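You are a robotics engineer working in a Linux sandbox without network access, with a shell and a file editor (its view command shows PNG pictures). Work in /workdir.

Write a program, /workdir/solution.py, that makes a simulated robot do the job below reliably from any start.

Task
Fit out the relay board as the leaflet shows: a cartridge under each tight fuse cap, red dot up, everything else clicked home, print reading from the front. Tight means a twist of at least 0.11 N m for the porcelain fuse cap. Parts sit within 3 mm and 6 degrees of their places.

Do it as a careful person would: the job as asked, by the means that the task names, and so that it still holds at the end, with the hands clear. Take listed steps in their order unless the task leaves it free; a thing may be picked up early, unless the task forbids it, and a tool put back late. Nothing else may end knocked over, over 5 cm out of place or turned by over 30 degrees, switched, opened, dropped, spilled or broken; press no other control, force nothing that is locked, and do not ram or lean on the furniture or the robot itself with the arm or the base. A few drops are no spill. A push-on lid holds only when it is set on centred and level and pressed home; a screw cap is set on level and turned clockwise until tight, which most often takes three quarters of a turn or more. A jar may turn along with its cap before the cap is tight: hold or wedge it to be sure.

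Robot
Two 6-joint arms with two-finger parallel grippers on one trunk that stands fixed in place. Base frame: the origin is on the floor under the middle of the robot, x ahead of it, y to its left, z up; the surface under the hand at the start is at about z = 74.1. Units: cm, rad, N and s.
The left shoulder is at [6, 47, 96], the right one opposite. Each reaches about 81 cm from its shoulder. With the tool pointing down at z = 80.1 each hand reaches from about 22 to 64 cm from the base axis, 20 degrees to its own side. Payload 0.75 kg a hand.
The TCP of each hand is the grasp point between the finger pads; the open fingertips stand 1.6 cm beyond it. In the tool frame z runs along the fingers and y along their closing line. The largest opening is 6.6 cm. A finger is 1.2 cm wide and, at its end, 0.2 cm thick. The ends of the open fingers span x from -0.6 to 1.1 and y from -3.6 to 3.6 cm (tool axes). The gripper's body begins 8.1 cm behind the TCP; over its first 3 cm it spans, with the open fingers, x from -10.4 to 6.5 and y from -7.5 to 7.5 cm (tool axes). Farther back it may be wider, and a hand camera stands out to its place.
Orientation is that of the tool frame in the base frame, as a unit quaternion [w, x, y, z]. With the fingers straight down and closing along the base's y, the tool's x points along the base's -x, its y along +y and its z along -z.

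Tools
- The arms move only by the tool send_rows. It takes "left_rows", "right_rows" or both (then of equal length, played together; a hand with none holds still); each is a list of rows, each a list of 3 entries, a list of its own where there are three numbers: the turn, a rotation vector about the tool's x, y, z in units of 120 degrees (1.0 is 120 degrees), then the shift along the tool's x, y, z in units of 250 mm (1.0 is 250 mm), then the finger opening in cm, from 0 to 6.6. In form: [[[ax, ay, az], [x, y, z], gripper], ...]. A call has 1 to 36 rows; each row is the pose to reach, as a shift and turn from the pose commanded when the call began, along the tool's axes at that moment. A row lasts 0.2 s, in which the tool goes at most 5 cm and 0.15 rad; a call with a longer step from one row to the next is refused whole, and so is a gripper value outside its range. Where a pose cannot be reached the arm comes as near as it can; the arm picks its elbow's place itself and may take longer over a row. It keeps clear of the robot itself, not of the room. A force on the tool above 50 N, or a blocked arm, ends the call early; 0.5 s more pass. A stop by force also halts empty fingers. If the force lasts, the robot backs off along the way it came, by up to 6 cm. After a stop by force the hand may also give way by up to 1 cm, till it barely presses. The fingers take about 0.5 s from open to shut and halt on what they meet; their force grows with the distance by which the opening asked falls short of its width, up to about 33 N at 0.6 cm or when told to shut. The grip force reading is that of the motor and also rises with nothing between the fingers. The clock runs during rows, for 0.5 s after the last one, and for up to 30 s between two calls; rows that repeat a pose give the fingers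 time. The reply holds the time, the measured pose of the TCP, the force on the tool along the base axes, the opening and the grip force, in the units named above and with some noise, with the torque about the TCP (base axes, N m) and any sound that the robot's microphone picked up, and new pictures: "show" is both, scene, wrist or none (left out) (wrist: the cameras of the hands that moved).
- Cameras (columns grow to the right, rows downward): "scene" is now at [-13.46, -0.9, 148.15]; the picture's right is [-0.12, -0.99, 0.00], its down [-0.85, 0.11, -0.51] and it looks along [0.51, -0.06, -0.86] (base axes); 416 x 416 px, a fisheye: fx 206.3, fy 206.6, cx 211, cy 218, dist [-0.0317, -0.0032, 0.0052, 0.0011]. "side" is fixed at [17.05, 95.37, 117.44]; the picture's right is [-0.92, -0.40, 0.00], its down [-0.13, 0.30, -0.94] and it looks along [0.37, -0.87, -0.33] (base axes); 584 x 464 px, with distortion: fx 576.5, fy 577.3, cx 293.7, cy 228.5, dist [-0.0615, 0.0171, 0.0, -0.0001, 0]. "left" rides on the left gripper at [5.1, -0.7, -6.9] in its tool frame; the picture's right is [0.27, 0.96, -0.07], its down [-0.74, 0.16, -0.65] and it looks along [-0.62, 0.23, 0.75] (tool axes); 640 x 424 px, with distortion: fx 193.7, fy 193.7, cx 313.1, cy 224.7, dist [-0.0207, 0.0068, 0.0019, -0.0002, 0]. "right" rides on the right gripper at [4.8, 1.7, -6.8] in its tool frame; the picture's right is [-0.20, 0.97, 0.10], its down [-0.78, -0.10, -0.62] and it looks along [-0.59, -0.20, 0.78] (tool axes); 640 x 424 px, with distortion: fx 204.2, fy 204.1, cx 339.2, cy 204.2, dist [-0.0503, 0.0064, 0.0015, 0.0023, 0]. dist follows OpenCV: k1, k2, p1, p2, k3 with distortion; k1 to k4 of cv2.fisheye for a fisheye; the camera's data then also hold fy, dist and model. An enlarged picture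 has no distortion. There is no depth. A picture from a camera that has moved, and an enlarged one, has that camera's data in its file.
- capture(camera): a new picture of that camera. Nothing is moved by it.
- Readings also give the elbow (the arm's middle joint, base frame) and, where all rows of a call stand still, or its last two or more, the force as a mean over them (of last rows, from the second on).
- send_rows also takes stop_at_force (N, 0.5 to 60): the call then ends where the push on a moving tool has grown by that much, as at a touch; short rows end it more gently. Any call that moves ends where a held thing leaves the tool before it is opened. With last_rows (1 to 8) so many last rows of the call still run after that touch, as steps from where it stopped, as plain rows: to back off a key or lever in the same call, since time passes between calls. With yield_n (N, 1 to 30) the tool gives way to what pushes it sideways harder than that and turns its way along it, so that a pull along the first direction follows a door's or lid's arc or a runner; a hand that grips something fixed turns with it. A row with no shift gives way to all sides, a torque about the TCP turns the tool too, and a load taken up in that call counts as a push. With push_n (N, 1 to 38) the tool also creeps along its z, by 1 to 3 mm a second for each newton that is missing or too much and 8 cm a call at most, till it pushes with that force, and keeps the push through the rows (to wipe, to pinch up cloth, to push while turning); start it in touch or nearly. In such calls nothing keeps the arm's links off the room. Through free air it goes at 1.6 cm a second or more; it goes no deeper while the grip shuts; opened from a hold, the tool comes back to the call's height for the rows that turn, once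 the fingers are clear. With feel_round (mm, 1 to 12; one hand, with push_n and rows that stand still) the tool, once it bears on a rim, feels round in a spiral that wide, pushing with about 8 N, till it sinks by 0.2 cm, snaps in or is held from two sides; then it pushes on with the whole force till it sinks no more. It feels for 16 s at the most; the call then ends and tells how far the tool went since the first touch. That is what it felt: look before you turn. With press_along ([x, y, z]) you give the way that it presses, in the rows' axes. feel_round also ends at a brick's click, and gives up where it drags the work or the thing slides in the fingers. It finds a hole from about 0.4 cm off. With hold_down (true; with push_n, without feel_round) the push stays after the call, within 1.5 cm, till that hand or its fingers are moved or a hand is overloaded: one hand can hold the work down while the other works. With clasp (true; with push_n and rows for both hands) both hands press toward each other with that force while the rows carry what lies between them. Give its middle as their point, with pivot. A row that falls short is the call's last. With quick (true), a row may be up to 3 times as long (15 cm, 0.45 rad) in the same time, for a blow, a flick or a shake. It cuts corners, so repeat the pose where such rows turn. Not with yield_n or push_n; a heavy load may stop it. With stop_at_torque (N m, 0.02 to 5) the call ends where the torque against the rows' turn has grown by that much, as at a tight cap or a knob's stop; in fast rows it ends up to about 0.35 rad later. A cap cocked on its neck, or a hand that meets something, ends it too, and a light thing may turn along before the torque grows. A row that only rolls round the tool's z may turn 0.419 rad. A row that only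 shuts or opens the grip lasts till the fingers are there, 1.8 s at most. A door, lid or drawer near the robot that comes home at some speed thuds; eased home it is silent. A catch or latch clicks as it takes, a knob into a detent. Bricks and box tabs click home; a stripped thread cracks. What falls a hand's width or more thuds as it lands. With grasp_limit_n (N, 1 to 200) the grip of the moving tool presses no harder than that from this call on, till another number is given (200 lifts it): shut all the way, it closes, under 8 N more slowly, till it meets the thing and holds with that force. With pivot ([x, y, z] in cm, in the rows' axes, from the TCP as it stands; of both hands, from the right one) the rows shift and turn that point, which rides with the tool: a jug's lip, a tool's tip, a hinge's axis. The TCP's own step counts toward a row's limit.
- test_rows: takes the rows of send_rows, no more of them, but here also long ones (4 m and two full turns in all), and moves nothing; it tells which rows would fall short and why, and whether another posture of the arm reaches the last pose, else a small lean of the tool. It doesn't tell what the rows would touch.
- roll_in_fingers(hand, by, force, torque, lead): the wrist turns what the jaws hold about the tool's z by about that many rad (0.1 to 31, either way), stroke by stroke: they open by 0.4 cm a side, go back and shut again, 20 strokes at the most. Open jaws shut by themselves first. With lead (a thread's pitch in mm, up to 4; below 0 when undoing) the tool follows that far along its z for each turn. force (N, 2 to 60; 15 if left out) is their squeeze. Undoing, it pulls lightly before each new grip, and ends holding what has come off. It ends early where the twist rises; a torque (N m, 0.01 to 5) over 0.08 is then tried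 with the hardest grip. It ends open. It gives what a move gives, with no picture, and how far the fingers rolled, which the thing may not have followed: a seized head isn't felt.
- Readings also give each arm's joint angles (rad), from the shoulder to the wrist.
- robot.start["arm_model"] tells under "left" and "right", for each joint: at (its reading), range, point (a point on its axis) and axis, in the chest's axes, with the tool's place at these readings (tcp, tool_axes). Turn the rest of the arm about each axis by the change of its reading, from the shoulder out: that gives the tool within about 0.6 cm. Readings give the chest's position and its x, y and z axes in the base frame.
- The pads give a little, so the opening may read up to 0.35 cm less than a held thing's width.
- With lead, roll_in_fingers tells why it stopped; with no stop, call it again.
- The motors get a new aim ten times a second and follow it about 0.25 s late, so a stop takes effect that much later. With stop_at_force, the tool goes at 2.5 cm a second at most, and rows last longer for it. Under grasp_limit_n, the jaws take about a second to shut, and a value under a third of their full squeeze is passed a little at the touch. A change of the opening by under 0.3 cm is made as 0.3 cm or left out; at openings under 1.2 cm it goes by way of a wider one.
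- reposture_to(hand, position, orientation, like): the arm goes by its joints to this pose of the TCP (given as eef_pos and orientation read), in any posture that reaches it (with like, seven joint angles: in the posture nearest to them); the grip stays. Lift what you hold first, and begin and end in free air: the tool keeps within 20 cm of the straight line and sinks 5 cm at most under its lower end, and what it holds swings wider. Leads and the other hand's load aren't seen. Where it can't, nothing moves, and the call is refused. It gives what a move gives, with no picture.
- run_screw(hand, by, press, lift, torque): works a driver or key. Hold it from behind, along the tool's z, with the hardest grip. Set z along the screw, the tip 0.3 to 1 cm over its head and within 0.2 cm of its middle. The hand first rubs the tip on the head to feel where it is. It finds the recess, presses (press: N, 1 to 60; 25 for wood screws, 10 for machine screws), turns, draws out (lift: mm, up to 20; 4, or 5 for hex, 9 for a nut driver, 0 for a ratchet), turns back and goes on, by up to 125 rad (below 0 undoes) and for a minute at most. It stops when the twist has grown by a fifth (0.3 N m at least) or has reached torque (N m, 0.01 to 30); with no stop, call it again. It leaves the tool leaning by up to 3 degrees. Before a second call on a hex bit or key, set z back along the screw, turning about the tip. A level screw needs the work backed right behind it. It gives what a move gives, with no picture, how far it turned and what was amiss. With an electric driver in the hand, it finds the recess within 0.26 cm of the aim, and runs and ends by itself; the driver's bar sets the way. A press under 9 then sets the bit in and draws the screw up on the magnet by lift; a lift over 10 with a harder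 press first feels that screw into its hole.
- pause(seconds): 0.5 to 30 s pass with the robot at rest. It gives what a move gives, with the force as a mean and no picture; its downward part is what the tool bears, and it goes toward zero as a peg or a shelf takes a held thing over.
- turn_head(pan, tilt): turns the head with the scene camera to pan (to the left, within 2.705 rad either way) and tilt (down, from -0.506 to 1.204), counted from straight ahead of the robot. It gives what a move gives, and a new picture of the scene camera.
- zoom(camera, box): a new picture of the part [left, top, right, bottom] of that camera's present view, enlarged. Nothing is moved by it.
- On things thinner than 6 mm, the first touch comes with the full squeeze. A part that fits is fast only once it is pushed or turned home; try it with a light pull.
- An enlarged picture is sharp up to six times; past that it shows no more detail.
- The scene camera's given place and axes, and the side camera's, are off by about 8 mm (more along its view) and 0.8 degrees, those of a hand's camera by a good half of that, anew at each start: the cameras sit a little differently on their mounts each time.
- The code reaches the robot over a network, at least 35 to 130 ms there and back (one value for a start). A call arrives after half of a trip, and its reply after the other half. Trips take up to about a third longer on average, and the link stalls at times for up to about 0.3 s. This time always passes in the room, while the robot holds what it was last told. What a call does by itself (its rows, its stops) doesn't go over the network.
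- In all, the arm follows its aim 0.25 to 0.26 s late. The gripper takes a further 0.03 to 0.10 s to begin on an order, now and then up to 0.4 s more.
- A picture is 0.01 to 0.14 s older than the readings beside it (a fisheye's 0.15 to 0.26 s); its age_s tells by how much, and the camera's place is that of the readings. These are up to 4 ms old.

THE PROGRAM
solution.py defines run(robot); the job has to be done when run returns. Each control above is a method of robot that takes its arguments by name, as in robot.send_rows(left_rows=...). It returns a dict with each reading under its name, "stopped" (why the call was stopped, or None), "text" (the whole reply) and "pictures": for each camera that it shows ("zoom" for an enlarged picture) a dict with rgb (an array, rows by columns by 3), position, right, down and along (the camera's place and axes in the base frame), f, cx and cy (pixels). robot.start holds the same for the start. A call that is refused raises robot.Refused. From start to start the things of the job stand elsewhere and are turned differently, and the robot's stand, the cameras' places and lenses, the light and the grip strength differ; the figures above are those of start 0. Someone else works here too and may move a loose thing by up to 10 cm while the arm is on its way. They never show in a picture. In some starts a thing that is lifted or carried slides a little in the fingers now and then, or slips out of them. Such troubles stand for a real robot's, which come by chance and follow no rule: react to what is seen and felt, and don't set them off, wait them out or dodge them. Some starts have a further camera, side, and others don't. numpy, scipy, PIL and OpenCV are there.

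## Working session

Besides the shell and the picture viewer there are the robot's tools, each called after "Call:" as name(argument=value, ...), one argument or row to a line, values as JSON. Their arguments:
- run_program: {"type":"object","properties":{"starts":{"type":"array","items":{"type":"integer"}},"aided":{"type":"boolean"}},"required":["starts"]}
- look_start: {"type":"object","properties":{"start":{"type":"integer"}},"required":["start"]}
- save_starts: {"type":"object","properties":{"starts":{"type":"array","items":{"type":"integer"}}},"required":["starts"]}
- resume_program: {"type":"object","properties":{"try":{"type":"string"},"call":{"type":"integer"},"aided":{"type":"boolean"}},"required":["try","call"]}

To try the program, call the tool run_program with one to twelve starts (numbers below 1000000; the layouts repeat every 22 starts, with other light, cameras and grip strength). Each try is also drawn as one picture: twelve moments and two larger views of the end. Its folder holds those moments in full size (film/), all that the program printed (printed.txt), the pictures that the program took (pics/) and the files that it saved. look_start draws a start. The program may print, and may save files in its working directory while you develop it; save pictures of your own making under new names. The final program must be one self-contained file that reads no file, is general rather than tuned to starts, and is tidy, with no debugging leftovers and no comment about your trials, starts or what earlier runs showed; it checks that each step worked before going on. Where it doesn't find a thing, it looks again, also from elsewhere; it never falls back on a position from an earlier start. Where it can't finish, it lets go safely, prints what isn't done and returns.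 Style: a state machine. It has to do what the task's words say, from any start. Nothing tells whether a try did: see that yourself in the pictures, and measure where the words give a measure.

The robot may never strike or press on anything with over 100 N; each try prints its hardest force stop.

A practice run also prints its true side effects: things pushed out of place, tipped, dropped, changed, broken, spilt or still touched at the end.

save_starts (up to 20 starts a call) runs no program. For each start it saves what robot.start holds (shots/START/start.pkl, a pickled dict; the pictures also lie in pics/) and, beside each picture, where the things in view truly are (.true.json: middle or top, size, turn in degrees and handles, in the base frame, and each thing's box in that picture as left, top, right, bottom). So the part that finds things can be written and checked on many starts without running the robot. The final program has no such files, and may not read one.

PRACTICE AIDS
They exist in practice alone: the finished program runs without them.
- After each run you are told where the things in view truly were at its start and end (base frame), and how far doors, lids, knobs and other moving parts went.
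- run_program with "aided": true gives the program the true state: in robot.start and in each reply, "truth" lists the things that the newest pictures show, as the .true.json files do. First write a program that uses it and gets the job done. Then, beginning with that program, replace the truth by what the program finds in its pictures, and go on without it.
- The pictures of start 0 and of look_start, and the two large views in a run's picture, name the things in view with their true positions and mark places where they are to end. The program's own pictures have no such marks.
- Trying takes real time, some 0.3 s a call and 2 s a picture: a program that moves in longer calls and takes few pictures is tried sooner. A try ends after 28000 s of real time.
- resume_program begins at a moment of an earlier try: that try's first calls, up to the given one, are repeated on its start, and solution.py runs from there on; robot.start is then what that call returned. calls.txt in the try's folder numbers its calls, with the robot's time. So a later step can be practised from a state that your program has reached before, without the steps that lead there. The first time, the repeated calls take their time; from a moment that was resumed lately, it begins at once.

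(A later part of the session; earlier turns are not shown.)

```bash
cd /workdir && cat src/f_bench.py
```

```text
# --------------------------------------------------------------------------- the bench

@dataclasses.dataclass
class Hold:
    """A place for the pads on a part: their bearing in degrees, their distance, how far off its middle and how high."""
    yaw: float
    width: float
    along: float
    height: float
    cost: float = 0.0


@dataclasses.dataclass(eq=False)
class Kind:
    """A kind of part. Heights are those of its foot over the board's plate."""
    name: str
    make: object
    seats: list
    entry: float  # where it meets its socket
    home: float  # where it ends
    stiff: float  # how much of the way to there takes force, at the most
    holds: list
    sides: int = 1  # in how many turns about its axis it is the same
    fastening: str = "click"
    shape: Shape = None

    @property
    def is_slender(self):
        return self.shape.radius > 6

    @property
    def is_round(self):
        return self.sides > 4

    def yaws(self, place, step):
        """The turns about the vertical that make a difference to a part in this pose."""
        return np.arange(0, 360 / (self.sides if abs(place[2, 2]) > 0.99 else 1), step) * DEG

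    def rests(self):
        """How it can rest on the table: upright, on a side, on its top."""
        tips = [turn(y=np.pi / 2), turn(y=-np.pi / 2), turn(x=np.pi / 2), turn(x=-np.pi / 2)]
        tips = tips[:1] if self.is_round else tips[3:] if self.is_slender else tips
        tips = [tip @ pose(-self.shape.middle) for tip in (*tips, turn(x=np.pi))]
        return [np.eye(4)] + [shift(z=-apply(tip, self.shape.points)[:, 2].min()) @ tip for tip in tips]


def by_faces(width, depth, *heights, along=(0,)):
    """Holds on opposite faces of a box, the best first."""
    return [Hold(yaw, depth if yaw % 180 == 0 else width, offset, height, 0.4 * rank)
            for rank, (offset, height) in enumerate(itertools.product(along, heights)) for yaw in (0, 90, 180, 270)]


def by_corners(width, depth, height):
    """Holds on opposite upright edges of a box, for a seat that no hand reaches squarely."""
    skew = np.arctan2(depth, width) / DEG
    return [Hold(yaw + side * skew, np.hypot(width, depth), 0, height, 1.0) for yaw in (90, 270) for side in (-1, 1)]


def kit():
    """The kinds of parts in the leaflet's order."""
    relay_holds, cover_holds = by_faces(2.09, 2.69, 3.1), by_faces(14.2, 3.09, 1.25, along=(0, -1.5, 1.5))[::4]
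    return [
        Kind("fuse cartridge", cartridge_shape, FUSE_SEATS[::-1], 1.9, 0.8, 1.3, [Hold(0, 2.1, 0, 4.2)], 24, "friction"),
        Kind("fuse cap", cap_shape, FUSE_SEATS[::-1], 5.8, 2.3, THREAD_LENGTH, [Hold(0, 3.36, 0, 2.9)], 24, "thread"),
        Kind("contact block", contact_block_shape, [CONTACTOR_SEAT], 6.9, 6.2, 0.4,
             by_faces(4.37, 4.5, 1.6, 2.3, 3.0) + by_corners(4.38, 1.93, 3.55)),
        Kind("timer", timer_shape, TIMER_SEATS, 2.1, 1.0, 0.65, by_faces(3.96, 4.96, 4.9, 4.0)),
        Kind("blue relay", lambda: relay_shape(BLUE), RELAY_SEATS[::3], 1.9, 1.0, 0.6, relay_holds),
        Kind("orange relay", lambda: relay_shape(ORANGE), RELAY_SEATS[1:3], 1.9, 1.0, 0.6, relay_holds),
        Kind("duct cover", cover_shape, COVER_SEATS, 3.4, 1.95, 0.22, cover_holds, 2),
        Kind("green terminal block", lambda: terminal_shape(4, GREEN), TERMINAL_SEATS[:1], 1.4, 0.4, 0.6,
             by_faces(4.04, 1.78, 2.3)),
        Kind("orange terminal block", lambda: terminal_shape(3, ORANGE), TERMINAL_SEATS[1:], 1.4, 0.4, 0.6,
             by_faces(3.04, 1.78, 2.3)),
    ]


@dataclasses.dataclass(eq=False)
class Part:
    kind: Kind
    place: np.ndarray
    seat: tuple = None

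    @property
    def thing(self):
        return self.kind.shape, self.place

    @property
    def middle(self):
        return apply(self.place, self.kind.shape.middle)


CERTAIN = 1.22
CELLS, CELL_RADIUS = list(itertools.product(range(27, 80, 14), range(-33, 55, 14))), 10


def recognise(view, kind, place, reach, others, may_lean=False):
    """Looks for a part near a pose, at any turn about the vertical: the score (up to 2) and pose of the best match."""
    shape = kind.shape
    density = min(view.focal / norm((place - view.camera)[:3, 3]), 45 / shape.radius)
    yaws = kind.yaws(place, 7.5 if kind.is_slender else 15)

    def match(guess, reaches, shifts=(0.5, 0.5, 0.01), turns=(0.1, 0.1, 10 if len(yaws) > 1 else 0.1)):
        near = view.towards(apply(guess, shape.middle), density, shape.radius + 1.5)
        fit, share = fit_edges([near], shape, guess, guess, spread(shifts, turns, shape.level(guess)), others, reaches)
        return share + locate(view, shape, fit, 0.3, [0], others, density)[0][0], fit

    sectors = np.array_split(yaws - yaws[len(yaws) // 2], 4 if yaws[-1] > np.pi else 1)
    matches = [match(locate(view, shape, place, reach, sector, others, 0.6 * density)[0][1], (4, 2)) for sector in sectors]
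    score, place = max(match(place, (8, 4, 2)), *matches, key=first)
    if kind.is_slender and may_lean:
        score, place = match(slide_to_ends(view, shape, place, others), (4, 2))
    if may_lean and score < 1.45:
        leans = [shape.turned(place, x * DEG, y * DEG) for x, y in itertools.product((-20, 0, 20), repeat=2)]
        leaning = max((match(lean, (8, 5, 3, 2), 0.6, 10) for lean in leans), key=first)
        return leaning if leaning[0] > score + 0.15 else (score, place)
    return score, place


def redness(view, place, shape):
    """How red the middle of a part's top is."""
    red, green, _ = np.log(sample(view.rgb, view.pixels(apply(place, disc(0.2, shape.high[2])))[None])[0].T + 12)
    return (red - green).max()


def covered(view, things):
    """The pixels on and closely around some things."""
    return cv2.dilate((Drawing(view, things).owner >= 0).view(np.uint8), np.ones((5, 5))) > 0


class Obstacles:
    """The table and some things' blocks."""

    def __init__(self, things, table):
        solids = np.concatenate([shape.solids for shape, _ in things])
        places = np.array([place @ pose(solid[:3]) for shape, place in things for solid in shape.solids])
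        self.table, self.axes, self.middles = table, places[:, :3, :3], places[:, None, :3, 3]
        self.halves, self.radii = solids[:, None, 3:6], solids[:, None, 6]

    def distances(self, points, which=np.s_[:]):
        gaps = np.abs((points - self.middles[which]) @ self.axes[which]) - self.halves[which]
        x, y = gaps[..., 0] + self.radii[which], gaps[..., 1] + self.radii[which]
        return outside(outside(x, y) - self.radii[which], gaps[..., 2])

    def clearance(self, points, enough=3.0):
        """The least distance from any of the points to anything, up to `enough`."""
        middle = points.mean(0, keepdims=True)
        near = self.distances(middle)[:, 0] < norm(points - middle, axis=1).max() + enough
        return min(self.distances(points, near).min(initial=enough), points[:, 2].min() - self.table)


def outside(a, b):
    """The distance to a corner's region, from the distances to its two sides; below 0 inside it."""
    return np.where((a > 0) & (b > 0), np.sqrt(a * a + b * b), np.maximum(a, b))


class Bench:
    """What is known of the board and the parts."""

    def __init__(self):
        self.kinds, self.parts, self.board_sightings, self.finger_sightings = kit(), [], [], []
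        self.board = pose((51, 5, 75.3), (0, 0, -np.pi / 2))
        self.map, self.bare_map, self.clutter = None, None, []
        self.resize(1.0)

    def resize(self, scale):
        self.scale, self.board_shape = scale, board_shape().finish(scale)
        for kind in self.kinds:
            kind.shape = kind.make().finish(scale)

    @property
    def table(self):
        return self.board[2, 3] - PLATE_HEIGHT * self.scale

    def on_board(self, seat, height):
        return self.board @ shift(*np.r_[seat, height] * self.scale)

    def off_board(self, point):
        """How far a point lies outside the board's plate."""
        return (np.abs(apply(inv(self.board), point))[..., :2] - np.multiply(PLATE_SIZE, self.scale / 2)).max(-1)

    def things(self, without=None):
        return [part.thing for part in self.parts if part is not without]

    def scene(self, without=None):
        return [(self.board_shape, self.board), *self.things(without)]

    def find_board(self, view):
        """Searches a wide picture of the bench for the board; says whether it is there."""
        outward = self.board[:3, 3] - view.camera[:3, 3]
        matches = [locate(view, self.board_shape, shift(*outward * farther) @ self.board, 18,
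                          np.arange(-16, 17, 4) * DEG, density=2)[0] for farther in (-0.06, 0, 0.06)]
        guess, doubt = max(matches, key=first)[1], spread(4, (1, 1, 5))
        place = match_patches(view, self.board_shape, guess, guess, doubt, (), 14, 12)
        place, share = fit_edges([view], self.board_shape, place, guess, doubt, reaches=(4, 2))
        if share < 0.4:
            return False
        outward = place[:3, 3] - view.camera[:3, 3]
        nearer = (self.board[2, 3] - view.camera[2, 3]) / outward[2]
        self.board = pose(view.camera[:3, 3] + nearer * outward, (0, 0, yaw_of(place)))
        self.resize(self.scale * nearer)
        return True

    def sight_fingers(self, arm):
        """Measures where a hand camera really sits, by the fingers that it shows."""
        view, (shape, tool) = arm.look(arm.tool[:3, 3], 5), arm.fingers()
        doubt = spread((0.4, 0.4, 0.7), 0.3, arm.eye)
        place, share = max((fit_edges([view], shape, shift(*view.camera[:3, 2] * farther) @ tool, tool, doubt,
                                      reaches=(30, 20, 10, 4)) for farther in (-1, 0, 1)), key=second)
        if share > 0.35:
            self.finger_sightings.append((arm, apply(inv(tool @ arm.eye) @ place, PAD)))
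            arm.eye = shift(*(PAD - apply(inv(tool) @ place, PAD))) @ arm.eye
        return share > 0.35

    def sight_board(self, arm):
        """Measures the board with a hand camera, and with it the errors of that arm."""
        view, shape, place, others = arm.look(), self.board_shape, self.board, [arm.fingers()]
        doubt = spread(1.5, 4, inv(place) @ view.camera)
        for half, reach in ((14, 20), (10, 6)):
            place = match_patches(view.reduced(2), shape, place, self.board, doubt, others, half, reach)
        place, share = fit_edges([view], shape, place, self.board, doubt, others, (6, 3))
        if share > 0.45:
            seen = inv(arm.tool @ arm.eye) @ place
            seen[:3, 3] /= self.scale
            self.board_sightings.append((arm, arm.joints, seen))
            self.calibrate()
        return share > 0.45

    def calibrate(self):
        """Fits the board's pose and size, and each arm's joint offsets, camera mount and lean, to all sightings."""
        arms = list(dict.fromkeys(arm for arm, _, _ in self.board_sightings))
        usual = np.r_[np.array([0.4, 0.4, 0.4, 3, 3, 3]) * DEG, 0.35, 0.35, 0.6, np.full(5, 0.4 * DEG)]
        former = np.r_[self.board[:3, 3], yaw_of(self.board), self.scale]

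        def softened(miss):
            return miss / (1 + miss @ miss / 12) ** 0.25

        def misfit(values):
            self.board = pose(values[:3], (0, 0, values[3]))
            misses = [(values[:5] - former) / (2, 2, 0.7, 2 * DEG, 0.03)]
            for arm, errors in zip(arms, values[5:].reshape(len(arms), -1)):
                arm.offsets, arm.eye = errors[:6], arm.told_eye @ from_vector(errors[6:12])
                arm.lean = pose(arm.shoulder, (*errors[12:], 0)) @ pose(-arm.shoulder)
                misses.append(errors / usual)
            for arm, joints, seen in self.board_sightings:
                expected = inv(arm.forward(joints) @ arm.eye) @ self.board
                expected[:3, 3] /= values[4]
                misses.append(softened(to_vector(seen @ inv(expected)) / np.repeat([0.04, 0.12 * DEG], 3)))
            misses += [softened((apply(arm.eye, seen) - PAD) / 0.03) for arm, seen in self.finger_sightings]
            return np.concatenate(misses)

        start = [np.r_[arm.offsets, to_vector(inv(arm.told_eye) @ arm.eye), to_vector(arm.lean)[3:5]] for arm in arms]
        values = least_squares(misfit, np.concatenate([former, *start]), x_scale="jac", max_nfev=12).x
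        misfit(values)
        self.resize(values[4])

    def find_parts(self, views, kind, spots, reach, leads, fingers=None):
        """Searches around some poses for parts of one kind that are not accounted for, following so many leads."""
        def is_free(place):
            core = apply(place, shape.middle + (shape.points - shape.middle) * 0.5)
            return Obstacles(self.scene(), self.table).clearance(core) > -0.3 or any(
                norm((place - self.on_board(seat, kind.home))[:3, 3]) < 1.5 for seat in self.open_seats(kind))

        def is_new(place):
            return all(norm((place - other)[:3, 3]) > 2.5 or norm((place - other)[2]) > 0.5 for other in places)

        shape, matches, places = kind.shape, [], []
        others = [fingers, *self.scene()] if fingers else self.things()
        step, density = (12, 2.5) if kind.is_slender else (20 if fingers else 45, 4.5)
        for spot in spots:
            view = best_view(views, spot[:3, 3])
            if view.inside(view.pixels(spot[:3, 3]), -60):
                matches += locate(view, shape, spot, reach, kind.yaws(spot, step), others, density, most=2 + leads // 5)
        for _, place in sorted(matches, key=first, reverse=True):
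            if len(places) < leads and is_new(place) and is_free(place):
                places.append(place)
        found = sorted((recognise(best_view(views, place[:3, 3]), kind, place, 0.6 * shape.radius, others)
                        for place in places), key=first, reverse=True)
        if fingers:
            found = [recognise(views[0], kind, place, 1, others, True) for score, place in found[:3] if score > 0.7]
        for score, place in sorted(found, key=first, reverse=True):
            if score > CERTAIN and self.missing(kind) and is_free(place) and all(
                    norm(apply(place, shape.middle) - part.middle) > 1.5 for part in self.parts if part.kind is kind):
                self.parts.append(Part(kind, place))
        return found

    def take_stock(self, views):
        """Forgets the parts that are no longer at their place on the mat, and finds those that stand on it."""
        for part in [part for part in self.parts if self.off_board(part.middle) > 0]:
            score, part.place = recognise(best_view(views, part.middle), part.kind, part.place, 1.5, self.scene(part))
            if score < CERTAIN:
                self.parts.remove(part)
        spots = [shift(x, y, self.table) for x, y in CELLS if self.off_board((x, y, self.table)) > -7]
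        for leads, kind in itertools.product((8, 30), self.kinds):
            if self.missing(kind):
                self.find_parts(views, kind, spots, CELL_RADIUS, leads)
        self.map = view = from_above(views, self.table)
        if not self.bare_map:
            bare = cv2.inpaint(view.rgb.astype(np.uint8), covered(view, self.things()).view(np.uint8), 3, cv2.INPAINT_TELEA)
            self.bare_map = View(bare, view.focal, view.centre, view.camera)
        self.map_clutter()

    def changes(self):
        """Where the bench looks otherwise than it should: for each patch, the points at which a part may lie."""
        change = np.log(self.map.rgb + 12) - np.log(self.bare_map.rgb + 12)
        change -= np.median(change, (0, 1))
        differs = (norm(np.diff(change), axis=2) > 0.22) | (np.abs(change.mean(2)) > 0.35)
        differs &= ~covered(self.map, [TRUNK, *self.things()])
        patches = cv2.dilate(cv2.erode(differs.view(np.uint8), np.ones((3, 3))), np.ones((7, 7)))
        _, _, sizes, middles = cv2.connectedComponentsWithStats(patches)
        for index in 1 + np.argsort(-sizes[1:, cv2.CC_STAT_AREA])[:5]:
            points = [self.map.onto(middles[index], (0, 0, self.table + 1.3 + level)) - (0, 0, 1.3)
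                      for level in (0, 1.3, 2.8, 4.3)]
            yield [point for point in points if point is points[0] or self.off_board(point) < 2]

    def open_seats(self, kind):
        return [seat for seat in kind.seats if not any(part.kind is kind and part.seat == seat for part in self.parts)]

    def missing(self, kind):
        return len(kind.seats) - sum(part.kind is kind for part in self.parts)

    def map_clutter(self):
        """Puts blocks where anything else stands on the mat. What reaches far back is a leaflet, which leans."""
        view, loose = self.map, [part.thing for part in self.parts if not part.seat]
        known = covered(view, [TRUNK, (self.board_shape, self.board), *loose])
        foreign = (view.off_mat() & self.bare_map.off_mat() & ~known).astype(np.float32)
        foreign = cv2.morphologyEx(foreign, cv2.MORPH_OPEN, cv2.getStructuringElement(cv2.MORPH_ELLIPSE, (11, 11)))
        x, y, z = view.camera[:3, 3]
        distances, self.clutter = np.arange(36, 120, 0.25), []
        for bearing in np.arange(-50, 54, 1.4) * DEG:
            ray = pose((x, y, self.table), (0, 0, bearing))
            taken = sample(foreign, view.pixels(apply(ray, np.outer(distances, (1, 0, 0))))[None])[0] > 0.5
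            for near, far in distances[np.diff(np.r_[False, taken[:-1], False])].reshape(-1, 2):
                if far - near > 7 and apply(ray, (near, 0, 0))[0] > self.board[0, 3] + 12:
                    self.clutter.append((block(4, 2, 30), ray @ shift(near) @ turn(y=20 * DEG) @ shift(2)))
                elif far - near > 2.2:
                    depth, height = 0.6 * (far - near), min(0.6 * (z - self.table) * (1 - near / far), 6)
                    self.clutter.append((block(depth, 1.6, height), ray @ shift(near + depth / 2)))

    def obstacles(self, without=None):
        return Obstacles([TRUNK, *self.clutter, *self.scene(without)], self.table)

    def anchor(self, views):
        """Corrects the given pose of pictures from one viewpoint by where they show the board."""
        central = best_view(views, self.board[:3, 3])
        doubt = spread(1.5, 1.2, inv(self.board) @ central.camera)
        place = match_patches(central.reduced(2), self.board_shape, self.board, self.board, doubt, self.things(), 14, 24)
        place = match_patches(central, self.board_shape, place, self.board, doubt, self.things(), 14, 8)
        place, _ = fit_edges(views, self.board_shape, place, self.board, doubt, self.things(), (4, 2))
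        for view in views:
            view.camera = self.board @ inv(place) @ view.camera
```

```bash
cd /workdir && cat src/g_plan.py src/e_arm.py
```

```text
# --------------------------------------------------------------------------- planning

def hand_pose(point, yaw, tilt=0):
    """The tool at a point, its fingers leaning by `tilt` degrees towards the bearing `yaw`."""
    return pose(point, (0, 0, yaw * DEG)) @ turn(y=np.pi - tilt * DEG)


def lattice(low, high, step):
    """Points all over the faces of a box."""
    ticks = [np.linspace(a, b, int((b - a) / step) + 2) for a, b in zip(low, high)]
    points = np.stack(np.meshgrid(*ticks), -1).reshape(-1, 3)
    return points[(np.isclose(points, low) | np.isclose(points, high)).any(1)]


# The hand comes at a part from this far back, and its bodies are drawn out by as much.
HOVER = 5.5
GRIPPER_BODY = np.concatenate([lattice((-3.5, -7.5, -12 - HOVER), (3.5, 7.5, -8.1), 3.2),
                               lattice((-10.4, -3, -12 - HOVER), (-5.5, 3, -8.1), 3.2),
                               lattice((-3.5, -3.5, -22 - HOVER), (3.5, 3.5, -22), 6)])
CAMERA_BODY = lattice((-1.1, -1.1, -1.1 - HOVER), (1.1,) * 3, 2)
FINGER_ROOM = 0.4
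STAGING_SPOTS = list(itertools.product((27, 32), range(-18, 19, 6)))


@functools.lru_cache(maxsize=None)
def finger_points(opening):
    points = []
    for z in np.r_[np.arange(1.6, -3.7, -0.75), -4.9, -5.9, -7.0]:
        back, front, _, outer = (np.interp(z, np.array(FINGER)[:, 0], column) for column in np.array(FINGER).T[1:])
        points += [(x, side * (opening / 2 + outer), z) for x in np.linspace(back, front, 4) for side in (-1, 1)]
    return np.array(points)


def body_points(arm):
    return np.r_[GRIPPER_BODY, CAMERA_BODY + arm.eye[:3, 3]]


@dataclasses.dataclass(eq=False)
class Grasp:
    arm: Arm
    pose: np.ndarray  # of the tool, in the part's axes
    width: float
    cost: float


@dataclasses.dataclass(eq=False)
class Move:
    """Taking a part to a goal. `spin` is the turn of its symmetry at which it is taken."""
    part: Part
    grasp: Grasp
    spin: np.ndarray
    goal: np.ndarray
    cost: float
    purpose: str = "stage"


def grasps_of(holds, tilts, arms, scale):
    """All grasps at some holds. Those from which the camera sees the part's side cost least."""
    return [Grasp(arm, turn(z=hold.yaw * DEG) @ hand_pose((hold.along * scale, 0, hold.height * scale), 0, tilt) @ pose(-PAD),
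                  hold.width * scale, hold.cost + ((tilt - 10) / (35 if tilt > 10 else 20)) ** 2 + max(hold.width - 4.5, 0))
            for arm, hold, tilt in itertools.product(arms, holds, tilts)]


def righting_grasps(part, arms, scale):
    """Grasps on a fallen part that are half way between its present top and the next."""
    heights = (part.kind.holds[0].height, part.kind.shape.middle[2] / scale)
    holds = [dataclasses.replace(hold, along=along, height=height)
             for hold, along, height in itertools.product(part.kind.holds[:4], (0, -0.5, 0.5), heights)]
    tilts = np.outer((-1, 1), np.arange(25, 66, 10) + 90 * (part.place[2, 2] < -0.7)).ravel()
    return [dataclasses.replace(grasp, cost=2 * norm(apply(grasp.pose, PAD)[:2]) + max(grasp.width - 4.5, 0))
            for grasp in grasps_of(holds, tilts, arms, scale)]


def strain(arm, tool, opening, obstacles):
    """How awkward a pose of the hand is, by reach and by room; infinite where it cannot be taken."""
    joints, stretch = arm.backward(tool), norm(arm.wrist(tool))
    if joints is None or stretch > STRETCH - 0.5 or abs(tool[2, 1]) > 0.45:
        return np.inf
    margin = np.abs(joints - JOINT_RANGE).min()
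    fingers = obstacles.clearance(apply(tool, finger_points(round(opening, 1))), 1.0)
    body = obstacles.clearance(apply(tool, body_points(arm)), 1.8) if fingers > 0.1 else 0
    if body < 0.3 or margin < 0.03:
        return np.inf
    return (np.maximum([(stretch - 55.5) / 2, (0.2 - margin) / 0.12, (0.9 - fingers) / 0.4, (1.8 - body) / 0.7], 0) ** 2).sum()


def rate(grasp, kind, place, obstacles):
    """The strain of a grasp on a part at some pose, and the turn of the part's symmetry that it is least at."""
    spins = [turn(z=2 * np.pi * i / kind.sides) for i in range(kind.sides)]
    strains = [strain(grasp.arm, place @ spin @ grasp.pose, grasp.width + 2 * FINGER_ROOM, obstacles) for spin in spins]
    return min(strains), spins[np.argmin(strains)]


def stroke_range(grasp, place, obstacles):
    """The cost of screwing a cap with this grasp, and the turns about its axis that a stroke goes from and to."""
    yaws = np.arange(0, 360, 5) * DEG
    strains = [strain(grasp.arm, place @ turn(z=yaw) @ grasp.pose, grasp.width + 2 * FINGER_ROOM, obstacles)
               for yaw in yaws] * 2
    return min((max(strains[end:end + steps + 1]) + 60 / steps, yaws[end] + yaws[steps], yaws[end])
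               for end in range(len(yaws)) for steps in range(4, 25))


def free_spots(kind, rests, obstacles):
    """Poses in which a part can be set down in front of the board."""
    outline = lattice(kind.shape.low, kind.shape.high, 1.5)
    spots = [pose((x, y, obstacles.table), (0, 0, yaw)) @ rest
             for (x, y), rest in itertools.product(STAGING_SPOTS, rests) for yaw in kind.yaws(rest, 30)]
    return [spot for spot in spots if obstacles.clearance(apply(shift(z=1.5) @ spot, outline)) > 1.2]


def plan_drag(arms, part, obstacles):
    """Hooking the fingertips over the far edge of a flat part and drawing it within reach; None if that is no help."""
    arm = min(arms, key=lambda arm: norm(arm.shoulder - part.middle))
    inward, shape = (arm.shoulder - part.middle) * [1, 1, 0], part.kind.shape
    if norm(inward) < 56.5:
        return None
    outline = apply(shift(z=1.5) @ part.place, lattice(shape.low - (0, 0, 0.7), shape.high, 1.0))
    ways = [apply(turn(z=veer), unit(inward)) * (norm(inward) - 53.5) / np.cos(1.2 * veer)
            for veer in np.array([0, -12, 12, -24, 24]) * DEG]
    way = max(ways, key=lambda way: min(obstacles.clearance(outline + share * way, 0.7) for share in (0.25, 0.5, 0.75, 1)))
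    edge = (shape.high[:2] / np.maximum(np.abs(unit(inward) @ part.place[:3, :2]), 0.01)).min()
    bearing, moves = np.arctan2(-inward[1], -inward[0]) / DEG, []
    for (rank, beyond), tilt in itertools.product(enumerate((1.0, 0.6, 0.3, -edge)), range(10, 61, 2)):
        top = part.middle + shape.middle - unit(inward) * (edge + beyond)
        start, end = (hand_pose(point, bearing, lean) @ shift(-FINGER[-1][2], 0, -FINGER[-1][0])
                      for point, lean in ((top, tilt), (top + way, max(tilt - 1.5 * norm(way), 10))))
        touch = Grasp(arm, inv(part.place) @ start, 2.5, 10 + 2 * rank ** 2 + (tilt / 20) ** 2)
        cost = sum(strain(arm, between(start, end, share), touch.width, obstacles) for share in np.linspace(0, 1, 5))
        moves.append(Move(part, touch, np.eye(4), end @ inv(touch.pose), touch.cost + cost, "drag"))
    return min((move for move in moves if np.isfinite(move.cost)), key=lambda move: move.cost, default=None)


def plan_move(bench, arms, part, seat):
    """The best next move of a part: to its seat, or to a spot from which it can be taken anew."""
    kind, obstacles, home = part.kind, bench.obstacles(part), bench.on_board(seat, part.kind.home)

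    def best(options, place):
        """The cheapest of some rated grasps, with the strain at one more pose added."""
        rated = [(cost, grasp, spin, *rate(grasp, kind, place, obstacles)) for cost, grasp, spin in options]
        cost, grasp, spin, more, end = min(rated, key=lambda option: option[0] + option[3])
        return Move(part, grasp, spin, place @ end, cost + more)

    def ranked(ratings):
        return sorted(((grasp.cost + cost, grasp, spin) for grasp, (cost, spin) in zip(grasps, ratings)), key=first)

    if lean_of(part.place) > 25 * DEG:
        grasps = righting_grasps(part, arms, bench.scale)
        picks = ranked(rate(grasp, kind, part.place, obstacles) for grasp in grasps)[:30]
        spots = free_spots(kind, kind.rests()[1:-1] if part.place[2, 2] < -0.7 else kind.rests()[:1], obstacles)
        return min((best(picks, spot) for spot in spots), key=lambda move: move.cost, default=None)

    grasps = grasps_of(kind.holds, range(-70, 71, 5), arms, bench.scale)
    picks = [rate(grasp, kind, part.place, obstacles) for grasp in grasps]
    if kind.fastening == "thread":
        ends = [(cost, turn(z=start)) for cost, start, _ in (stroke_range(grasp, home, obstacles) for grasp in grasps)]
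    else:
        ends = [rate(grasp, kind, home, obstacles) for grasp in grasps]
    is_in_seat = norm((part.place - home)[:2, 3]) < 0.5
    if kind.is_round and is_in_seat:
        picks = [(cost, turn(z=yaw_of(inv(part.place) @ home)) @ spin) for cost, spin in ends]
    moves = [Move(part, grasp, pick[1], home @ end[1], grasp.cost + pick[0] / 2 + end[0], "fit")
             for grasp, pick, end in zip(grasps, picks, ends)]
    picks, ends = ranked(picks)[:16], ranked(ends)[:6]
    if kind.is_slender and picks[0][0] > 4.5 and (drag := plan_drag(arms, part, obstacles)):
        return drag
    detour = 3.0
    if min(move.cost for move in moves) > detour + ends[0][0] + picks[0][0] / 2 and not is_in_seat:
        for spot in free_spots(kind, kind.rests()[:1], obstacles):
            move = best(picks, spot)
            move.cost = detour + move.cost / 2 + best(ends, spot).cost
            moves.append(move)
    return min(moves, key=lambda move: move.cost)


def plan_look(arms, point, obstacles):
    """The cost, the arm and the tool's pose for a look at a point from above."""
    tools = [(tilt, hand_pose(point, yaw, tilt) @ shift(-3, 0, -15))
             for yaw, tilt in itertools.product(range(-90, 91, 30), range(0, 46, 15))]
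    return min(((strain(arm, tool, OPEN, obstacles) + tilt / 10 + norm(arm.shoulder - point) / 50, arm, tool)
                for arm in arms for tilt, tool in tools), key=first)


def route(arm, goal, obstacles, load=np.zeros((0, 3))):
    """Joints that take the hand, and the points of its load, up, across and down to a pose."""
    points = np.r_[body_points(arm), finger_points(round(max(arm.width, arm.opening), 1)), load]
    routes = []
    for level in obstacles.table + np.arange(10, 30, 3):
        start, end = (arm.within_reach(shift(z=max(level - tool[2, 3], 0)) @ tool) for tool in (arm.tool, goal))
        up, down = arm.line(arm.tool, start), arm.line(end, goal)
        across = np.linspace(up[-1], down[0], int(4 * rows_between(start, end)) + 2)
        room = min(obstacles.clearance(apply(arm.forward(joints), points)) for joints in across)
        routes.append((room, [*up, *across, *down]))
        if room > 2.0:
            break
    return max(routes, key=first)[1]


# --------------------------------------------------------------------------- an arm

SHOULDER = np.array([6.0, 47.0, 96.0])
UPPER_ARM, UPPER_ARM_BEND, FOREARM, HAND = 30.585, 0.1959, 30.0, 19.97
STRETCH = 59.9
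JOINT_AXES = (2, 1, 1, 2, 1, 2)
LINKS = [shift(), shift(UPPER_ARM * np.sin(UPPER_ARM_BEND), 0, UPPER_ARM * np.cos(UPPER_ARM_BEND)),
         shift(), shift(z=FOREARM), shift(), shift(z=HAND)]
JOINT_RANGE = np.array([[-1.7, -1.3, 0.2, -2.1, 0.3, -2.9], [1.7, 1.21, 2.9, 2.1, 2.1, 2.9]])
STIFFNESS = np.array([270.0, 270.0, 200.0, 110.0, 130.0, 20.0])  # N m a radian
# Friction leaves each joint this far from its aim, after it has turned up (first row) or down its scale.
PLAY = np.array([[-0.2, 0.05, -0.25, -0.2, -0.25, -0.3], [0.2, 1.15, 1.15, 0.2, 0.4, 0.3]]) * DEG
PLAY_WITH_REACH = np.outer([0.3, 1.2], [0, 1, 0, 0, 0, 0]) * DEG
OPEN = 6.6


class Setback(Exception):
    """A step did not work."""


def between(start, goal, share):
    """The pose part of the way from one pose to another."""
    return start @ from_vector(share * to_vector(inv(start) @ goal))


def rows_between(start, goal):
    """How many rows of the longest kind the way between two poses takes."""
    step = to_vector(inv(start) @ goal)
    return max(norm(step[:3]) / 4.5, norm(step[3:]) / 0.135)


def zoom_box(picture, middle, half_height):
    """A box of the picture's own proportions, moved to lie inside it."""
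    size = np.array(np.shape(picture["rgb"])[1::-1])
    half = size * np.clip(half_height / size[1], 1 / 12, 0.499)
    middle = np.clip(middle, half, size - half)
    return np.r_[middle - half, middle + half].tolist()


class Arm:
    """One arm. Its `joints` are the motors' readings; `offsets`, `lean` and `eye` turn them into true poses."""

    def __init__(self, robot, name):
        self.robot, self.name, self.side = robot, name, 1 if name == "left" else -1
        self.shoulder = SHOULDER * [1, self.side, 1]
        self.lens = robot.start["pictures"][name]
        self.offsets, self.lean, self.trim = np.zeros(6), np.eye(4), np.zeros((2, 6))
        self.opening, self.sounds = OPEN, ""
        self.read(robot.start)
        self.eye = self.told_eye = inv(self.tool) @ camera_pose(self.lens)
        self.lose_aim()

    def chain(self, angles):
        """The tool's pose at these angles, and a point on each joint's axis and its direction."""
        place, points, axes = pose(self.shoulder), [], []
        for angle, axis, link in zip(angles, JOINT_AXES, LINKS):
            points.append(place[:3, 3])
            axes.append(place[:3, axis])
            place = place @ pose(turn=np.eye(3)[axis] * angle) @ link
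        return place, np.array(points), np.array(axes)

    def forward(self, joints):
        return self.lean @ self.chain(joints + self.offsets)[0]

    def wrist(self, tool):
        """Where the wrist is, from the shoulder."""
        return apply(inv(self.lean) @ tool, (0, 0, -HAND)) - self.shoulder

    def backward(self, tool):
        """The joints for a pose of the tool, or None if it is out of reach."""
        x, y, z = self.wrist(tool)
        distance = norm((x, y, z))
        if not 15 < distance < STRETCH:
            return None
        bend = np.arccos((distance ** 2 - UPPER_ARM ** 2 - FOREARM ** 2) / (2 * UPPER_ARM * FOREARM))
        upper = np.arctan2(np.hypot(x, y), z) - np.arctan2(FOREARM * np.sin(bend), UPPER_ARM + FOREARM * np.cos(bend))
        wrist = turn(y=-upper - bend) @ turn(z=-np.arctan2(y, x)) @ inv(self.lean) @ tool
        joints = np.array([np.arctan2(y, x), upper - UPPER_ARM_BEND, bend + UPPER_ARM_BEND,
                           np.arctan2(wrist[1, 2], wrist[0, 2]), lean_of(wrist),
                           np.arctan2(wrist[2, 1], -wrist[2, 0])]) - self.offsets
        return joints if ((joints > JOINT_RANGE[0]) & (joints < JOINT_RANGE[1])).all() else None

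    def within_reach(self, tool, spare=0.02):
        """The pose, drawn towards the shoulder as far as the arm needs."""
        wrist = self.wrist(tool)
        return shift(*unit(wrist) * min(STRETCH - spare - norm(wrist), 0)) @ tool

    def jacobian(self, point):
        _, points, axes = self.chain(self.joints + self.offsets)
        return np.c_[np.cross(axes, point - points), axes].T

    def play(self, joints):
        return PLAY + PLAY_WITH_REACH * np.sin(joints[1] + UPPER_ARM_BEND) + self.trim

    @property
    def tool(self):
        return self.forward(self.joints)

    def read(self, reply):
        self.angles = list(reply[self.name + "_joint angles"])
        self.joints = np.delete(self.angles, 2) * np.where(np.equal(JOINT_AXES, 2), -self.side, 1)
        rounding = reply[self.name + "_eef_pos"] - self.chain(self.joints)[0][:3, 3]
        self.joints += np.linalg.pinv(self.jacobian(self.tool[:3, 3])[:3], 0.2) @ rounding
        self.width = reply[self.name + "_grip_width"]
        self.force = np.array(reply.get(self.name + "_mean force", reply[self.name + "_wrist_force"]))
        self.torque = np.array(reply[self.name + "_torque"])

    def lose_aim(self):
        self.aim, self.aim_known = self.joints.copy(), False

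    def find_aim(self):
        """Rows count from the commanded pose, which only this move in free air makes known."""
        aim = self.joints - self.play(self.joints).mean(0)
        place = self.chain(aim)[0]
        x, y, z, w = Rotation.from_matrix(place[:3, :3]).as_quat().tolist()
        self.read(self.robot.reposture_to(hand=self.name, position=place[:3, 3].tolist(), orientation=[w, x, y, z],
                                          like=self.angles))
        self.aim, self.aim_known = aim, True

    def send(self, aims, **options):
        """Commands these aims of the joints, one after the other."""
        steps = [self.aim]
        for aim in aims:
            count = int(rows_between(self.chain(steps[-1])[0], self.chain(aim)[0])) + 1
            steps += list(np.linspace(steps[-1], aim, count + 1)[1:])
        for batch in np.array_split(steps[1:], (len(steps) + 34) // 36):
            start = inv(self.chain(self.aim)[0])
            moves = [to_vector(start @ self.chain(aim)[0]) for aim in batch]
            rows = [[(move[3:] / (120 * DEG)).tolist(), (move[:3] / 25).tolist(), self.opening] for move in moves]
            reply = self.robot.send_rows(**{self.name + "_rows": rows}, **options)
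            self.read(reply)
            self.sounds += reply["text"]
            if reply["stopped"] or "out of reach" in reply["text"] and (batch != self.aim).any():
                self.lose_aim()
                raise Setback(reply["stopped"] or "the arm fell short")
            self.aim = batch[-1]

    def follow(self, path, speed=0.7, free=True):
        """Takes the joints along a path, aiming past it by their play; in free air that play is learnt."""
        path = np.array([self.joints, *path])
        tools = [self.forward(joints) for joints in path]
        marks = np.cumsum([0] + [rows_between(*pair) + 1e-6 for pair in zip(tools, tools[1:])])
        left = np.cumsum(np.minimum(0.04 * 2.0 ** np.minimum(np.arange(int(marks[-1] / speed) + 6), 6), speed))
        stations = marks[-1] - np.r_[left[left < marks[-1]][::-1], 0]
        points = np.stack([np.interp(stations, marks, column) for column in path.T], 1)
        aims, reached = [self.aim], self.joints
        for joints in points:
            rising, falling = joints > reached + 0.03 * DEG, joints < reached - 0.03 * DEG
            up, down = joints - self.play(joints)
            aims.append(np.where(rising, up, np.where(falling, down, aims[-1])))
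            reached = np.where(rising | falling, joints, reached)
        self.send(aims[1:])
        if free:
            pulled = np.abs(aims[-1] - [up, down]) < 0.04 * DEG
            lesson = np.clip(0.15 * (self.joints - reached), -0.05 * DEG, 0.05 * DEG)
            self.trim = np.clip(self.trim + pulled * lesson, -0.5 * DEG, 0.5 * DEG)

    def reach(self, tool):
        joints = self.backward(self.within_reach(tool))
        if joints is None:
            raise Setback("a pose is out of reach")
        return joints

    def line(self, start, goal):
        """Joints along the straight way between two poses."""
        shares = np.linspace(0, 1, int(3 * rows_between(start, goal)) + 2)[1:]
        return [self.reach(between(start, goal, share)) for share in shares]

    def move(self, goal, speed=0.3, free=True):
        self.follow(self.line(self.tool, goal), speed, free)

    def error(self, goal, tip):
        """The shift of a point of the tool, and the turn, that are still missing."""
        tool = self.tool
        return np.r_[apply(goal, tip) - apply(tool, tip), to_vector(goal @ inv(tool))[3:]]

    def nudge(self, step):
        """A step of all joints. Where one is stuck, repeating the step draws on it harder, within bounds."""
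        up, down = self.joints + step - self.play(self.joints)
        aim = np.clip(self.aim + step / 2, down - 0.7 * DEG, up + 0.7 * DEG)
        self.send([np.select([step > 0.05 * DEG, step < -0.05 * DEG], [np.maximum(aim, up), np.minimum(aim, down)], aim)])

    def settle(self, goal, tip, sideways=0.05, upwards=0.35, tries=20):
        """Works off what is left of the way. Shoulder and elbow stick and slip, so small steps go to the wrist."""
        weights = 1 / np.r_[0.03, 0.03, 0.5, np.full(3, DEG)]
        ease = np.array([0.05, 0, 0, 1, 1, 1]) * DEG
        for leeway in np.maximum(np.linspace(-1, 2.5, tries), 1):
            error = self.error(goal, tip)
            if norm(error[:3]) > 0.8:
                self.move(goal)
            elif max(norm(error[:2]) / 0.5, abs(error[2]) / upwards, norm(error[3:]) / (1.6 * DEG)) > leeway:
                self.nudge(self.reach(goal) - self.joints)
            elif norm(error[:2]) > sideways * leeway:
                slopes = self.jacobian(apply(goal, tip)) * weights[:, None] * ease
                step = ease * np.linalg.solve(slopes.T @ slopes + np.eye(6), slopes.T @ (error * weights))
                up, down = self.joints + step - self.play(self.joints)
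                self.send([np.clip(self.aim + 0.6 * step, down - 0.7 * DEG, up + 0.7 * DEG)])
            else:
                return
        self.lose_aim()
        raise Setback("the hand does not get to its place")

    @property
    def has_snapped(self):
        return self.sounds.rfind("snap") > self.sounds.rfind("pop")

    def grip(self, opening, **options):
        self.opening = float(np.clip(opening, 0, OPEN))
        self.send([self.aim] * 3, **options)

    def push(self, tool, tip, force):
        """Aims past a pose by as much as makes a point of the tool press down with this force."""
        torques = self.jacobian(apply(tool, tip))[2] * -force / 100
        joints = self.reach(tool)
        up, down = self.play(joints)
        aim = joints + torques / STIFFNESS - (up + down + (up - down) * np.tanh(2 * torques)) / 2
        self.send([*np.linspace(self.aim, aim, 4)[1:], aim, aim])

    def look(self, point=None, radius=None):
        """The hand camera's picture: all of it, or `radius` cm around a point."""
        camera = self.tool @ self.eye
        middle, half = np.array([self.lens["cx"], self.lens["cy"]]), np.inf
        if point is not None:
            x, y, z = apply(inv(camera), point)
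            density = self.lens["f"] / max(z, NEAR)
            middle, half = middle + np.array([x, y]) * density, radius * density
        view = View.of(self.robot.zoom(camera=self.name, box=zoom_box(self.lens, middle, half))["pictures"]["zoom"])
        view.camera = camera @ inv(self.chain(self.joints)[0] @ self.told_eye) @ view.camera
        return view

    def fingers(self):
        return fingers_shape(self.width), self.tool
```

```bash
cd /workdir && cat tmp/s4.py tmp/i4.py dev/lib.py dev/sum.py dev/lg.sh dev/ed.py
```

```text
"""offline survey + whole plan for runs"""
import sys;sys.path.insert(0,'dev')
from lib import *
for a in sys.argv[1:]:
    run=a if '_' in a else '017_start'+a
    S=module('h');d=[d for d in snaps(run,S) if hasattr(d,'tiles')][0]
    S,j=job_at(run,d.n);b=j.bench;V=[S.View(cv2.imdecode(v[0],1),*v[1:]) for v in d.tiles];b.parts=[] if os.environ.get('NEW') else b.parts;b.first_map=None;t=time.time();lo=[];hi=[]
    for leads in(8,30):
        for k in b.kinds:
            if b.missing(k):
                f=b.find_parts(V,k,leads)
                lo+=[(round(s,2),k.name) for s,P in f if any(p.place is P for p in b.parts)]
                hi+=[(round(s,2),k.name) for s,P in f if all(np.linalg.norm((p.place-P)[:3,3])>2 for p in b.parts if p.kind is k)]
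    b.map_clutter(S.from_above(V,b.table))
    print(run,'%.0fs'%(time.time()-t),'missing',[k.name for k in b.kinds if b.missing(k)],'true',*[f'{x} {n}' for x,n in sorted(lo)[:2]],'false',*[f'{x} {n}' for x,n in sorted(hi)[-2:]]);t=time.time();out=[]
    if os.environ.get("NOPLAN"): sys.stdout.flush();continue
    for k,seat in j.open_seats():
        for i in range(5):
            ms=[S.plan_move(b,j.arms,p,seat) for p in b.parts if p.kind is k and not p.seat]
            if not ms: break
            m=min(ms,key=lambda m:m.cost);out.append('%s%s%.1f'%(k.name.split()[-1][:3]+':' if i==0 else '',m.purpose[0],m.cost));m.part.place=m.goal if m.purpose!='drag' else S.shift(*(m.goal@m.grasp.pose-m.part.place@m.grasp.pose)[:2,3])@m.part.place
            if m.purpose=='drag': out.append('(%.1f,t%.0f)'%(m.grasp.pose[0,3],180-S.lean_of(m.grasp.pose)/S.DEG))
            if m.purpose=='fit': m.part.seat=seat;break
    print('   %.0fs'%(time.time()-t),*out,flush=True)
import sys;sys.path.insert(0,'dev')
from lib import *
S=module('h');R=[];ims=[]
for run in sorted(os.path.basename(r) for r in glob.glob('runs/01[79]*')):
    L=open(f'runs/{run}/log.txt').read().split('\n');st=[(int(l.split()[0][1:]),l.split()[3]) for l in L if l.startswith('#')];D=snaps(run,S)
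    for d in D:
        if hasattr(d,'view') and d.cur is not None and d.parts[d.cur][0]==0 and [s for n,s in st if n<d.n][-1]=='inspect':
            b=bench_of(d,S);p=b.parts[d.cur];v=d.get();s,P=S.recognise(v,p.kind,p.place,2,[(S.fingers_shape(d.width),d.tool),*b.scene(p)],True)
            if s>1.1: R.append((round(float(S.redness(v,P,p.kind.shape)),2),run[9:],d.n,round(float(s),2),round(S.lean_of(P)*57)))
    T=[d for d in D if hasattr(d,'tiles')]
    if run[:3]=='019' and run[9:] in('7','8','15','18','19','20'):
        b=bench_of(T[0],S);v=S.from_above(T[0].get(),b.table);b.bare_map=S.View(cv2.inpaint(v.rgb.astype(np.uint8),S.covered(v,b.things()).view(np.uint8),3,cv2.INPAINT_TELEA),v.focal,v.centre,v.camera)
        b=bench_of(T[-1],S);b.map=S.from_above(T[-1].get(),b.table);im=b.map.rgb.copy()
        for i,pts in enumerate(b.changes()): u=b.map.pixels(pts[0]+(0,0,1.3)).astype(int).tolist();cv2.circle(im,u,14,(255,0,255),1);cv2.putText(im,str(i),(u[0]+12,u[1]),0,.5,(255,0,255))
        cv2.putText(im,run,(3,12),0,.5,(255,255,0));ims.append(im)
print(sorted(R)[:6],sorted(R,key=lambda r:-r[4])[:4]);mont(ims,6)
import os;os.environ['OPENBLAS_NUM_THREADS']='1'
"""dev loader: builds the sources with tunable numbers"""
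import re,glob,sys,types,numpy as np,json,cv2,pickle,time,os
PAT=re.compile(r'(?<![\w])_\((-?[\d.]+)\)')
def source(upto='z'):
    return ''.join(open(f).read() for f in sorted(glob.glob('/workdir/src/*.py')) if os.path.basename(f)[0]<=upto)
def plain(src): return PAT.sub(r'\1',src)
def module(upto='z'):
    m=types.ModuleType('S');sys.modules['S']=m;src=plain(source(upto));open('/workdir/tmp/_S.py','w').write(src)
    exec(compile(src,'/workdir/tmp/_S.py','exec'),m.__dict__);return m
class Tun:
    def __init__(s,S):
        s.S=S;s.text=open('/workdir/src/c_models.py').read()
        ms=list(PAT.finditer(s.text));s.v=np.array([float(m.group(1)) for m in ms])
        s.line=[s.text[:m.start()].count('\n')+1 for m in ms]
        k=iter(range(9999));s.code=compile(PAT.sub(lambda m:'_V[%d]'%next(k),s.text),'models','exec')
    def make(s,expr,v=None,scale=1.):
        g=dict(s.S.__dict__);g['_V']=s.v if v is None else v;exec(s.code,g);return eval(expr,g).finish(scale)
    def jac(s,expr):
        p0=s.make(expr).points;J={}
        for i in range(len(s.v)):
            v=s.v.copy();v[i]+=1e-3
            g=dict(s.S.__dict__);g['_V']=v;exec(s.code,g);d=(np.array(eval(expr,g).points)-p0)/1e-3
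            if abs(d).max()>1e-6:J[i]=d
        return J
    def save(s):
        k=iter(range(9999));open('/workdir/src/c_models.py','w').write(PAT.sub(lambda m:'_(%s)'%(round(float(s.v[next(k)]),3)+0.0),s.text))
def load(f):
    c=json.load(open(f[:-4]+'.json'))
    c={k:(np.array(v) if isinstance(v,list) else v) for k,v in c.items()}
    c['rgb']=cv2.imread(f)[...,::-1].copy();c['file']=f
    return c
def groups(run,S):
    """views grouped by camera pose"""
    G=[]
    for f in sorted(glob.glob(f'/workdir/runs/{run}/pics/*.png'),key=lambda f:int(os.path.basename(f).split('_')[0])):
        c=load(f)
        if c.get('model')=='fisheye': continue
        if c.get('model')=='radial':
            K=np.array([[c['f'],0,c['cx']-.5],[0,c['fy'],c['cy']-.5],[0,0,1]]);I=K.copy();I[1,1]=c['f']
            c['rgb']=cv2.remap(c['rgb'],*cv2.initUndistortRectifyMap(K,c['dist'].astype(float),None,I,c['rgb'].shape[1::-1],cv2.CV_32FC1),cv2.INTER_CUBIC,borderMode=cv2.BORDER_REPLICATE)
        v=S.View.of(c);v.given=v.camera.copy();v.name=run[:3]+'/'+os.path.basename(f)[:-4]
        for g in G[::-1][:1]+[g for g in G if 'side' in g[0].name]:
            if 'zoom' in f and np.linalg.norm(g[0].given[:3,3]-v.given[:3,3])<0.3: g.append(v);break
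        else: G.append([v])
    return G
def overlay(S,view,things,k=1,others=()):
    im=cv2.resize(view.rgb.clip(0,255).astype(np.uint8),None,fx=k,fy=k,interpolation=cv2.INTER_CUBIC)
    for shape,T in things:
        o=S.Outline(view,shape,T,others,step=3./min(k,1.5));m=o.search(T,3).misses(T)
        for p,e in zip(view.pixels(S.apply(T,o.points)),m):
            cv2.circle(im,tuple((((p+.5)*k-.5)*16).astype(int).tolist()),10,(0,255,0) if abs(e)<1 else (255,0,0),-1,cv2.LINE_AA,4)
    cv2.putText(im,getattr(view,'name',''),(2,12),0,0.45,(255,255,0),1)
    return im
def mont(ims,cols,out='/workdir/tmp/m.png'):
    h=max(i.shape[0] for i in ims);w=max(i.shape[1] for i in ims)
    M=np.zeros((h*((len(ims)+cols-1)//cols),w*cols,3),np.uint8)
    for k,i in enumerate(ims): M[k//cols*h:k//cols*h+i.shape[0],k%cols*w:k%cols*w+i.shape[1]]=np.clip(i,0,255)
    cv2.imwrite(out,M[...,::-1])
np.set_printoptions(precision=2,suppress=True,linewidth=170)
AB={'auxiliary contact block':'aux','blue plug-in relay':'B','orange plug-in relay':'O','duct cover':'duct','fuse cartridge':'ca','green terminal block':'gT','orange terminal block':'oT','plug-in timer':'T','porcelain fuse cap':'cap'}
def truth0(s):
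    th={}
    for f in glob.glob(f'/workdir/shots/{s}/pics/*.true.json'):
        for t in json.load(open(f))['things']: th[(t['name'],tuple(t['centre']))]=t
    return list(th.values())
def snaps(run,S):
    out=[]
    for d in pickle.load(open(f'/workdir/runs/{run}/snap.pkl','rb')):
        d=types.SimpleNamespace(**d);un=lambda v:S.View(cv2.imdecode(v[0],1),*v[1:])
        d.get=(lambda d=d:un(d.view)) if hasattr(d,'view') else (lambda d=d:[un(v) for v in d.tiles]);out.append(d)
    return out
_B={}
def bench_of(d,S):
    if d.scale not in _B: _B[d.scale]=S.Bench();_B[d.scale].resize(d.scale)
    b=_B[d.scale];b.board=d.board;b.parts=[S.Part(b.kinds[k],P,s) for k,P,s in d.parts];return b
def crop(im,w,h): H,W=im.shape[:2];return im[max(H//2-h//2,0):H//2+h//2,max(W//2-w//2,0):W//2+w//2]
def job_at(run,n,S=None):
    """the Job as it was at the last state line <= n (module incl. debug layer)"""
    m=types.ModuleType('S');sys.modules['S']=m;src=plain(source())+'\n'+open('/workdir/dev/dbg.py').read().replace("open('log.txt','a').write(LOG[-1]+'\\n')","print(LOG[-1])")
    open('/workdir/tmp/_D.py','w').write(src);exec(compile(src,'/workdir/tmp/_D.py','exec'),m.__dict__)
    st=pickle.load(open(f'/workdir/runs/{run}/states.pkl','rb'));n=max(k for k in st if k<=n)
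    robot=types.SimpleNamespace(start=pickle.load(open(f'/workdir/shots/{int(run.split("start")[1])%22}/start.pkl','rb')))
    j=m.Job(robot);j.state=m.restore(j,st[n],st.get(-1)).__name__;return m,j
"""sum.py RUNPREFIX [max] : one line per start, plus troubles"""
import sys,glob,re
for d in sorted(glob.glob(f'/workdir/runs/{sys.argv[1]}*'),key=lambda d:int(d.split('start')[-1])):
    L=open(d+'/log.txt').read().split('\n');st=[l for l in L if l.startswith('#')];c=lambda w:sum(l.split()[3]==w for l in st)
    print(d.split('/')[-1],st[-1][:28],'ok',sum('VERDICT' in l and ' ok ' in l for l in L),*(f'{w[:4]} {c(w)}' for w in('survey','inspect','drag','set_down','align','put_aside','hunt','search') if c(w)))
    cur='';seen=set()
    for l in L:
        if l.startswith('#'):
            n=' '.join(l.split()[::3][:2])
            if 'inspect' in l: cur=' '.join(l.split('cost')[0].split()[4:])
        m=re.match(r'  hold \[(.*?)\]',l);k=re.match(r'  seen (\S+)',l)
        if re.search(r'SETBACK|BAD|missing \[\(|Error|TIME|heard: (?!snap$)',l) or (m and max(abs(float(x)) for x in m.group(1).split())>3) or (k and float(k.group(1))<1.05):
            key=(cur,re.sub(r'[-\d. ]+','',l))
            if key not in seen and len(seen)<int((sys.argv+[7])[2]): print('    ',n,cur,'|',l.strip()[:48 if m or k else 120])
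            seen.add(key)
#!/bin/bash
# lg.sh RUN FROM TO [width]
awk -v a=$2 -v b=$3 '/^#/{n=substr($1,2)+0} n>=a && n<=b' /workdir/runs/$1/log.txt | grep -vE " (choose|fasten)$" | sed -E 's/ t[0-9]+ r[0-9]+//; s/  +/ /g; s/(hold \[[^]]*\] [0-9.]+ [0-9.]+) \[[^]]*\]/\1/' | cut -c1-${4:-130}
"""tiny patch helper: ed(file, old, new)"""
def ed(f,old,new):
    import glob
    f=glob.glob(f'/workdir/src/{f}_*.py')[0] if len(f)==1 else f
    s=open(f).read();assert s.count(old)==1,(f,s.count(old),old[:60]);open(f,'w').write(s.replace(old,new))
def edfun(f,name,new):
    """replace a whole def (or class) by name"""
    import glob,ast
    f=glob.glob(f'/workdir/src/{f}_*.py')[0] if len(f)==1 else f
    s=open(f).read();n=[x for x in ast.walk(ast.parse(s)) if getattr(x,'name',None)==name and isinstance(x,(ast.FunctionDef,ast.ClassDef))];assert len(n)==1,(name,len(n))
    L=s.split('\n');a=min([n[0].lineno]+[d.lineno for d in n[0].decorator_list]);L[a-1:n[0].end_lineno]=new.strip('\n').split('\n');open(f,'w').write('\n'.join(L))
```

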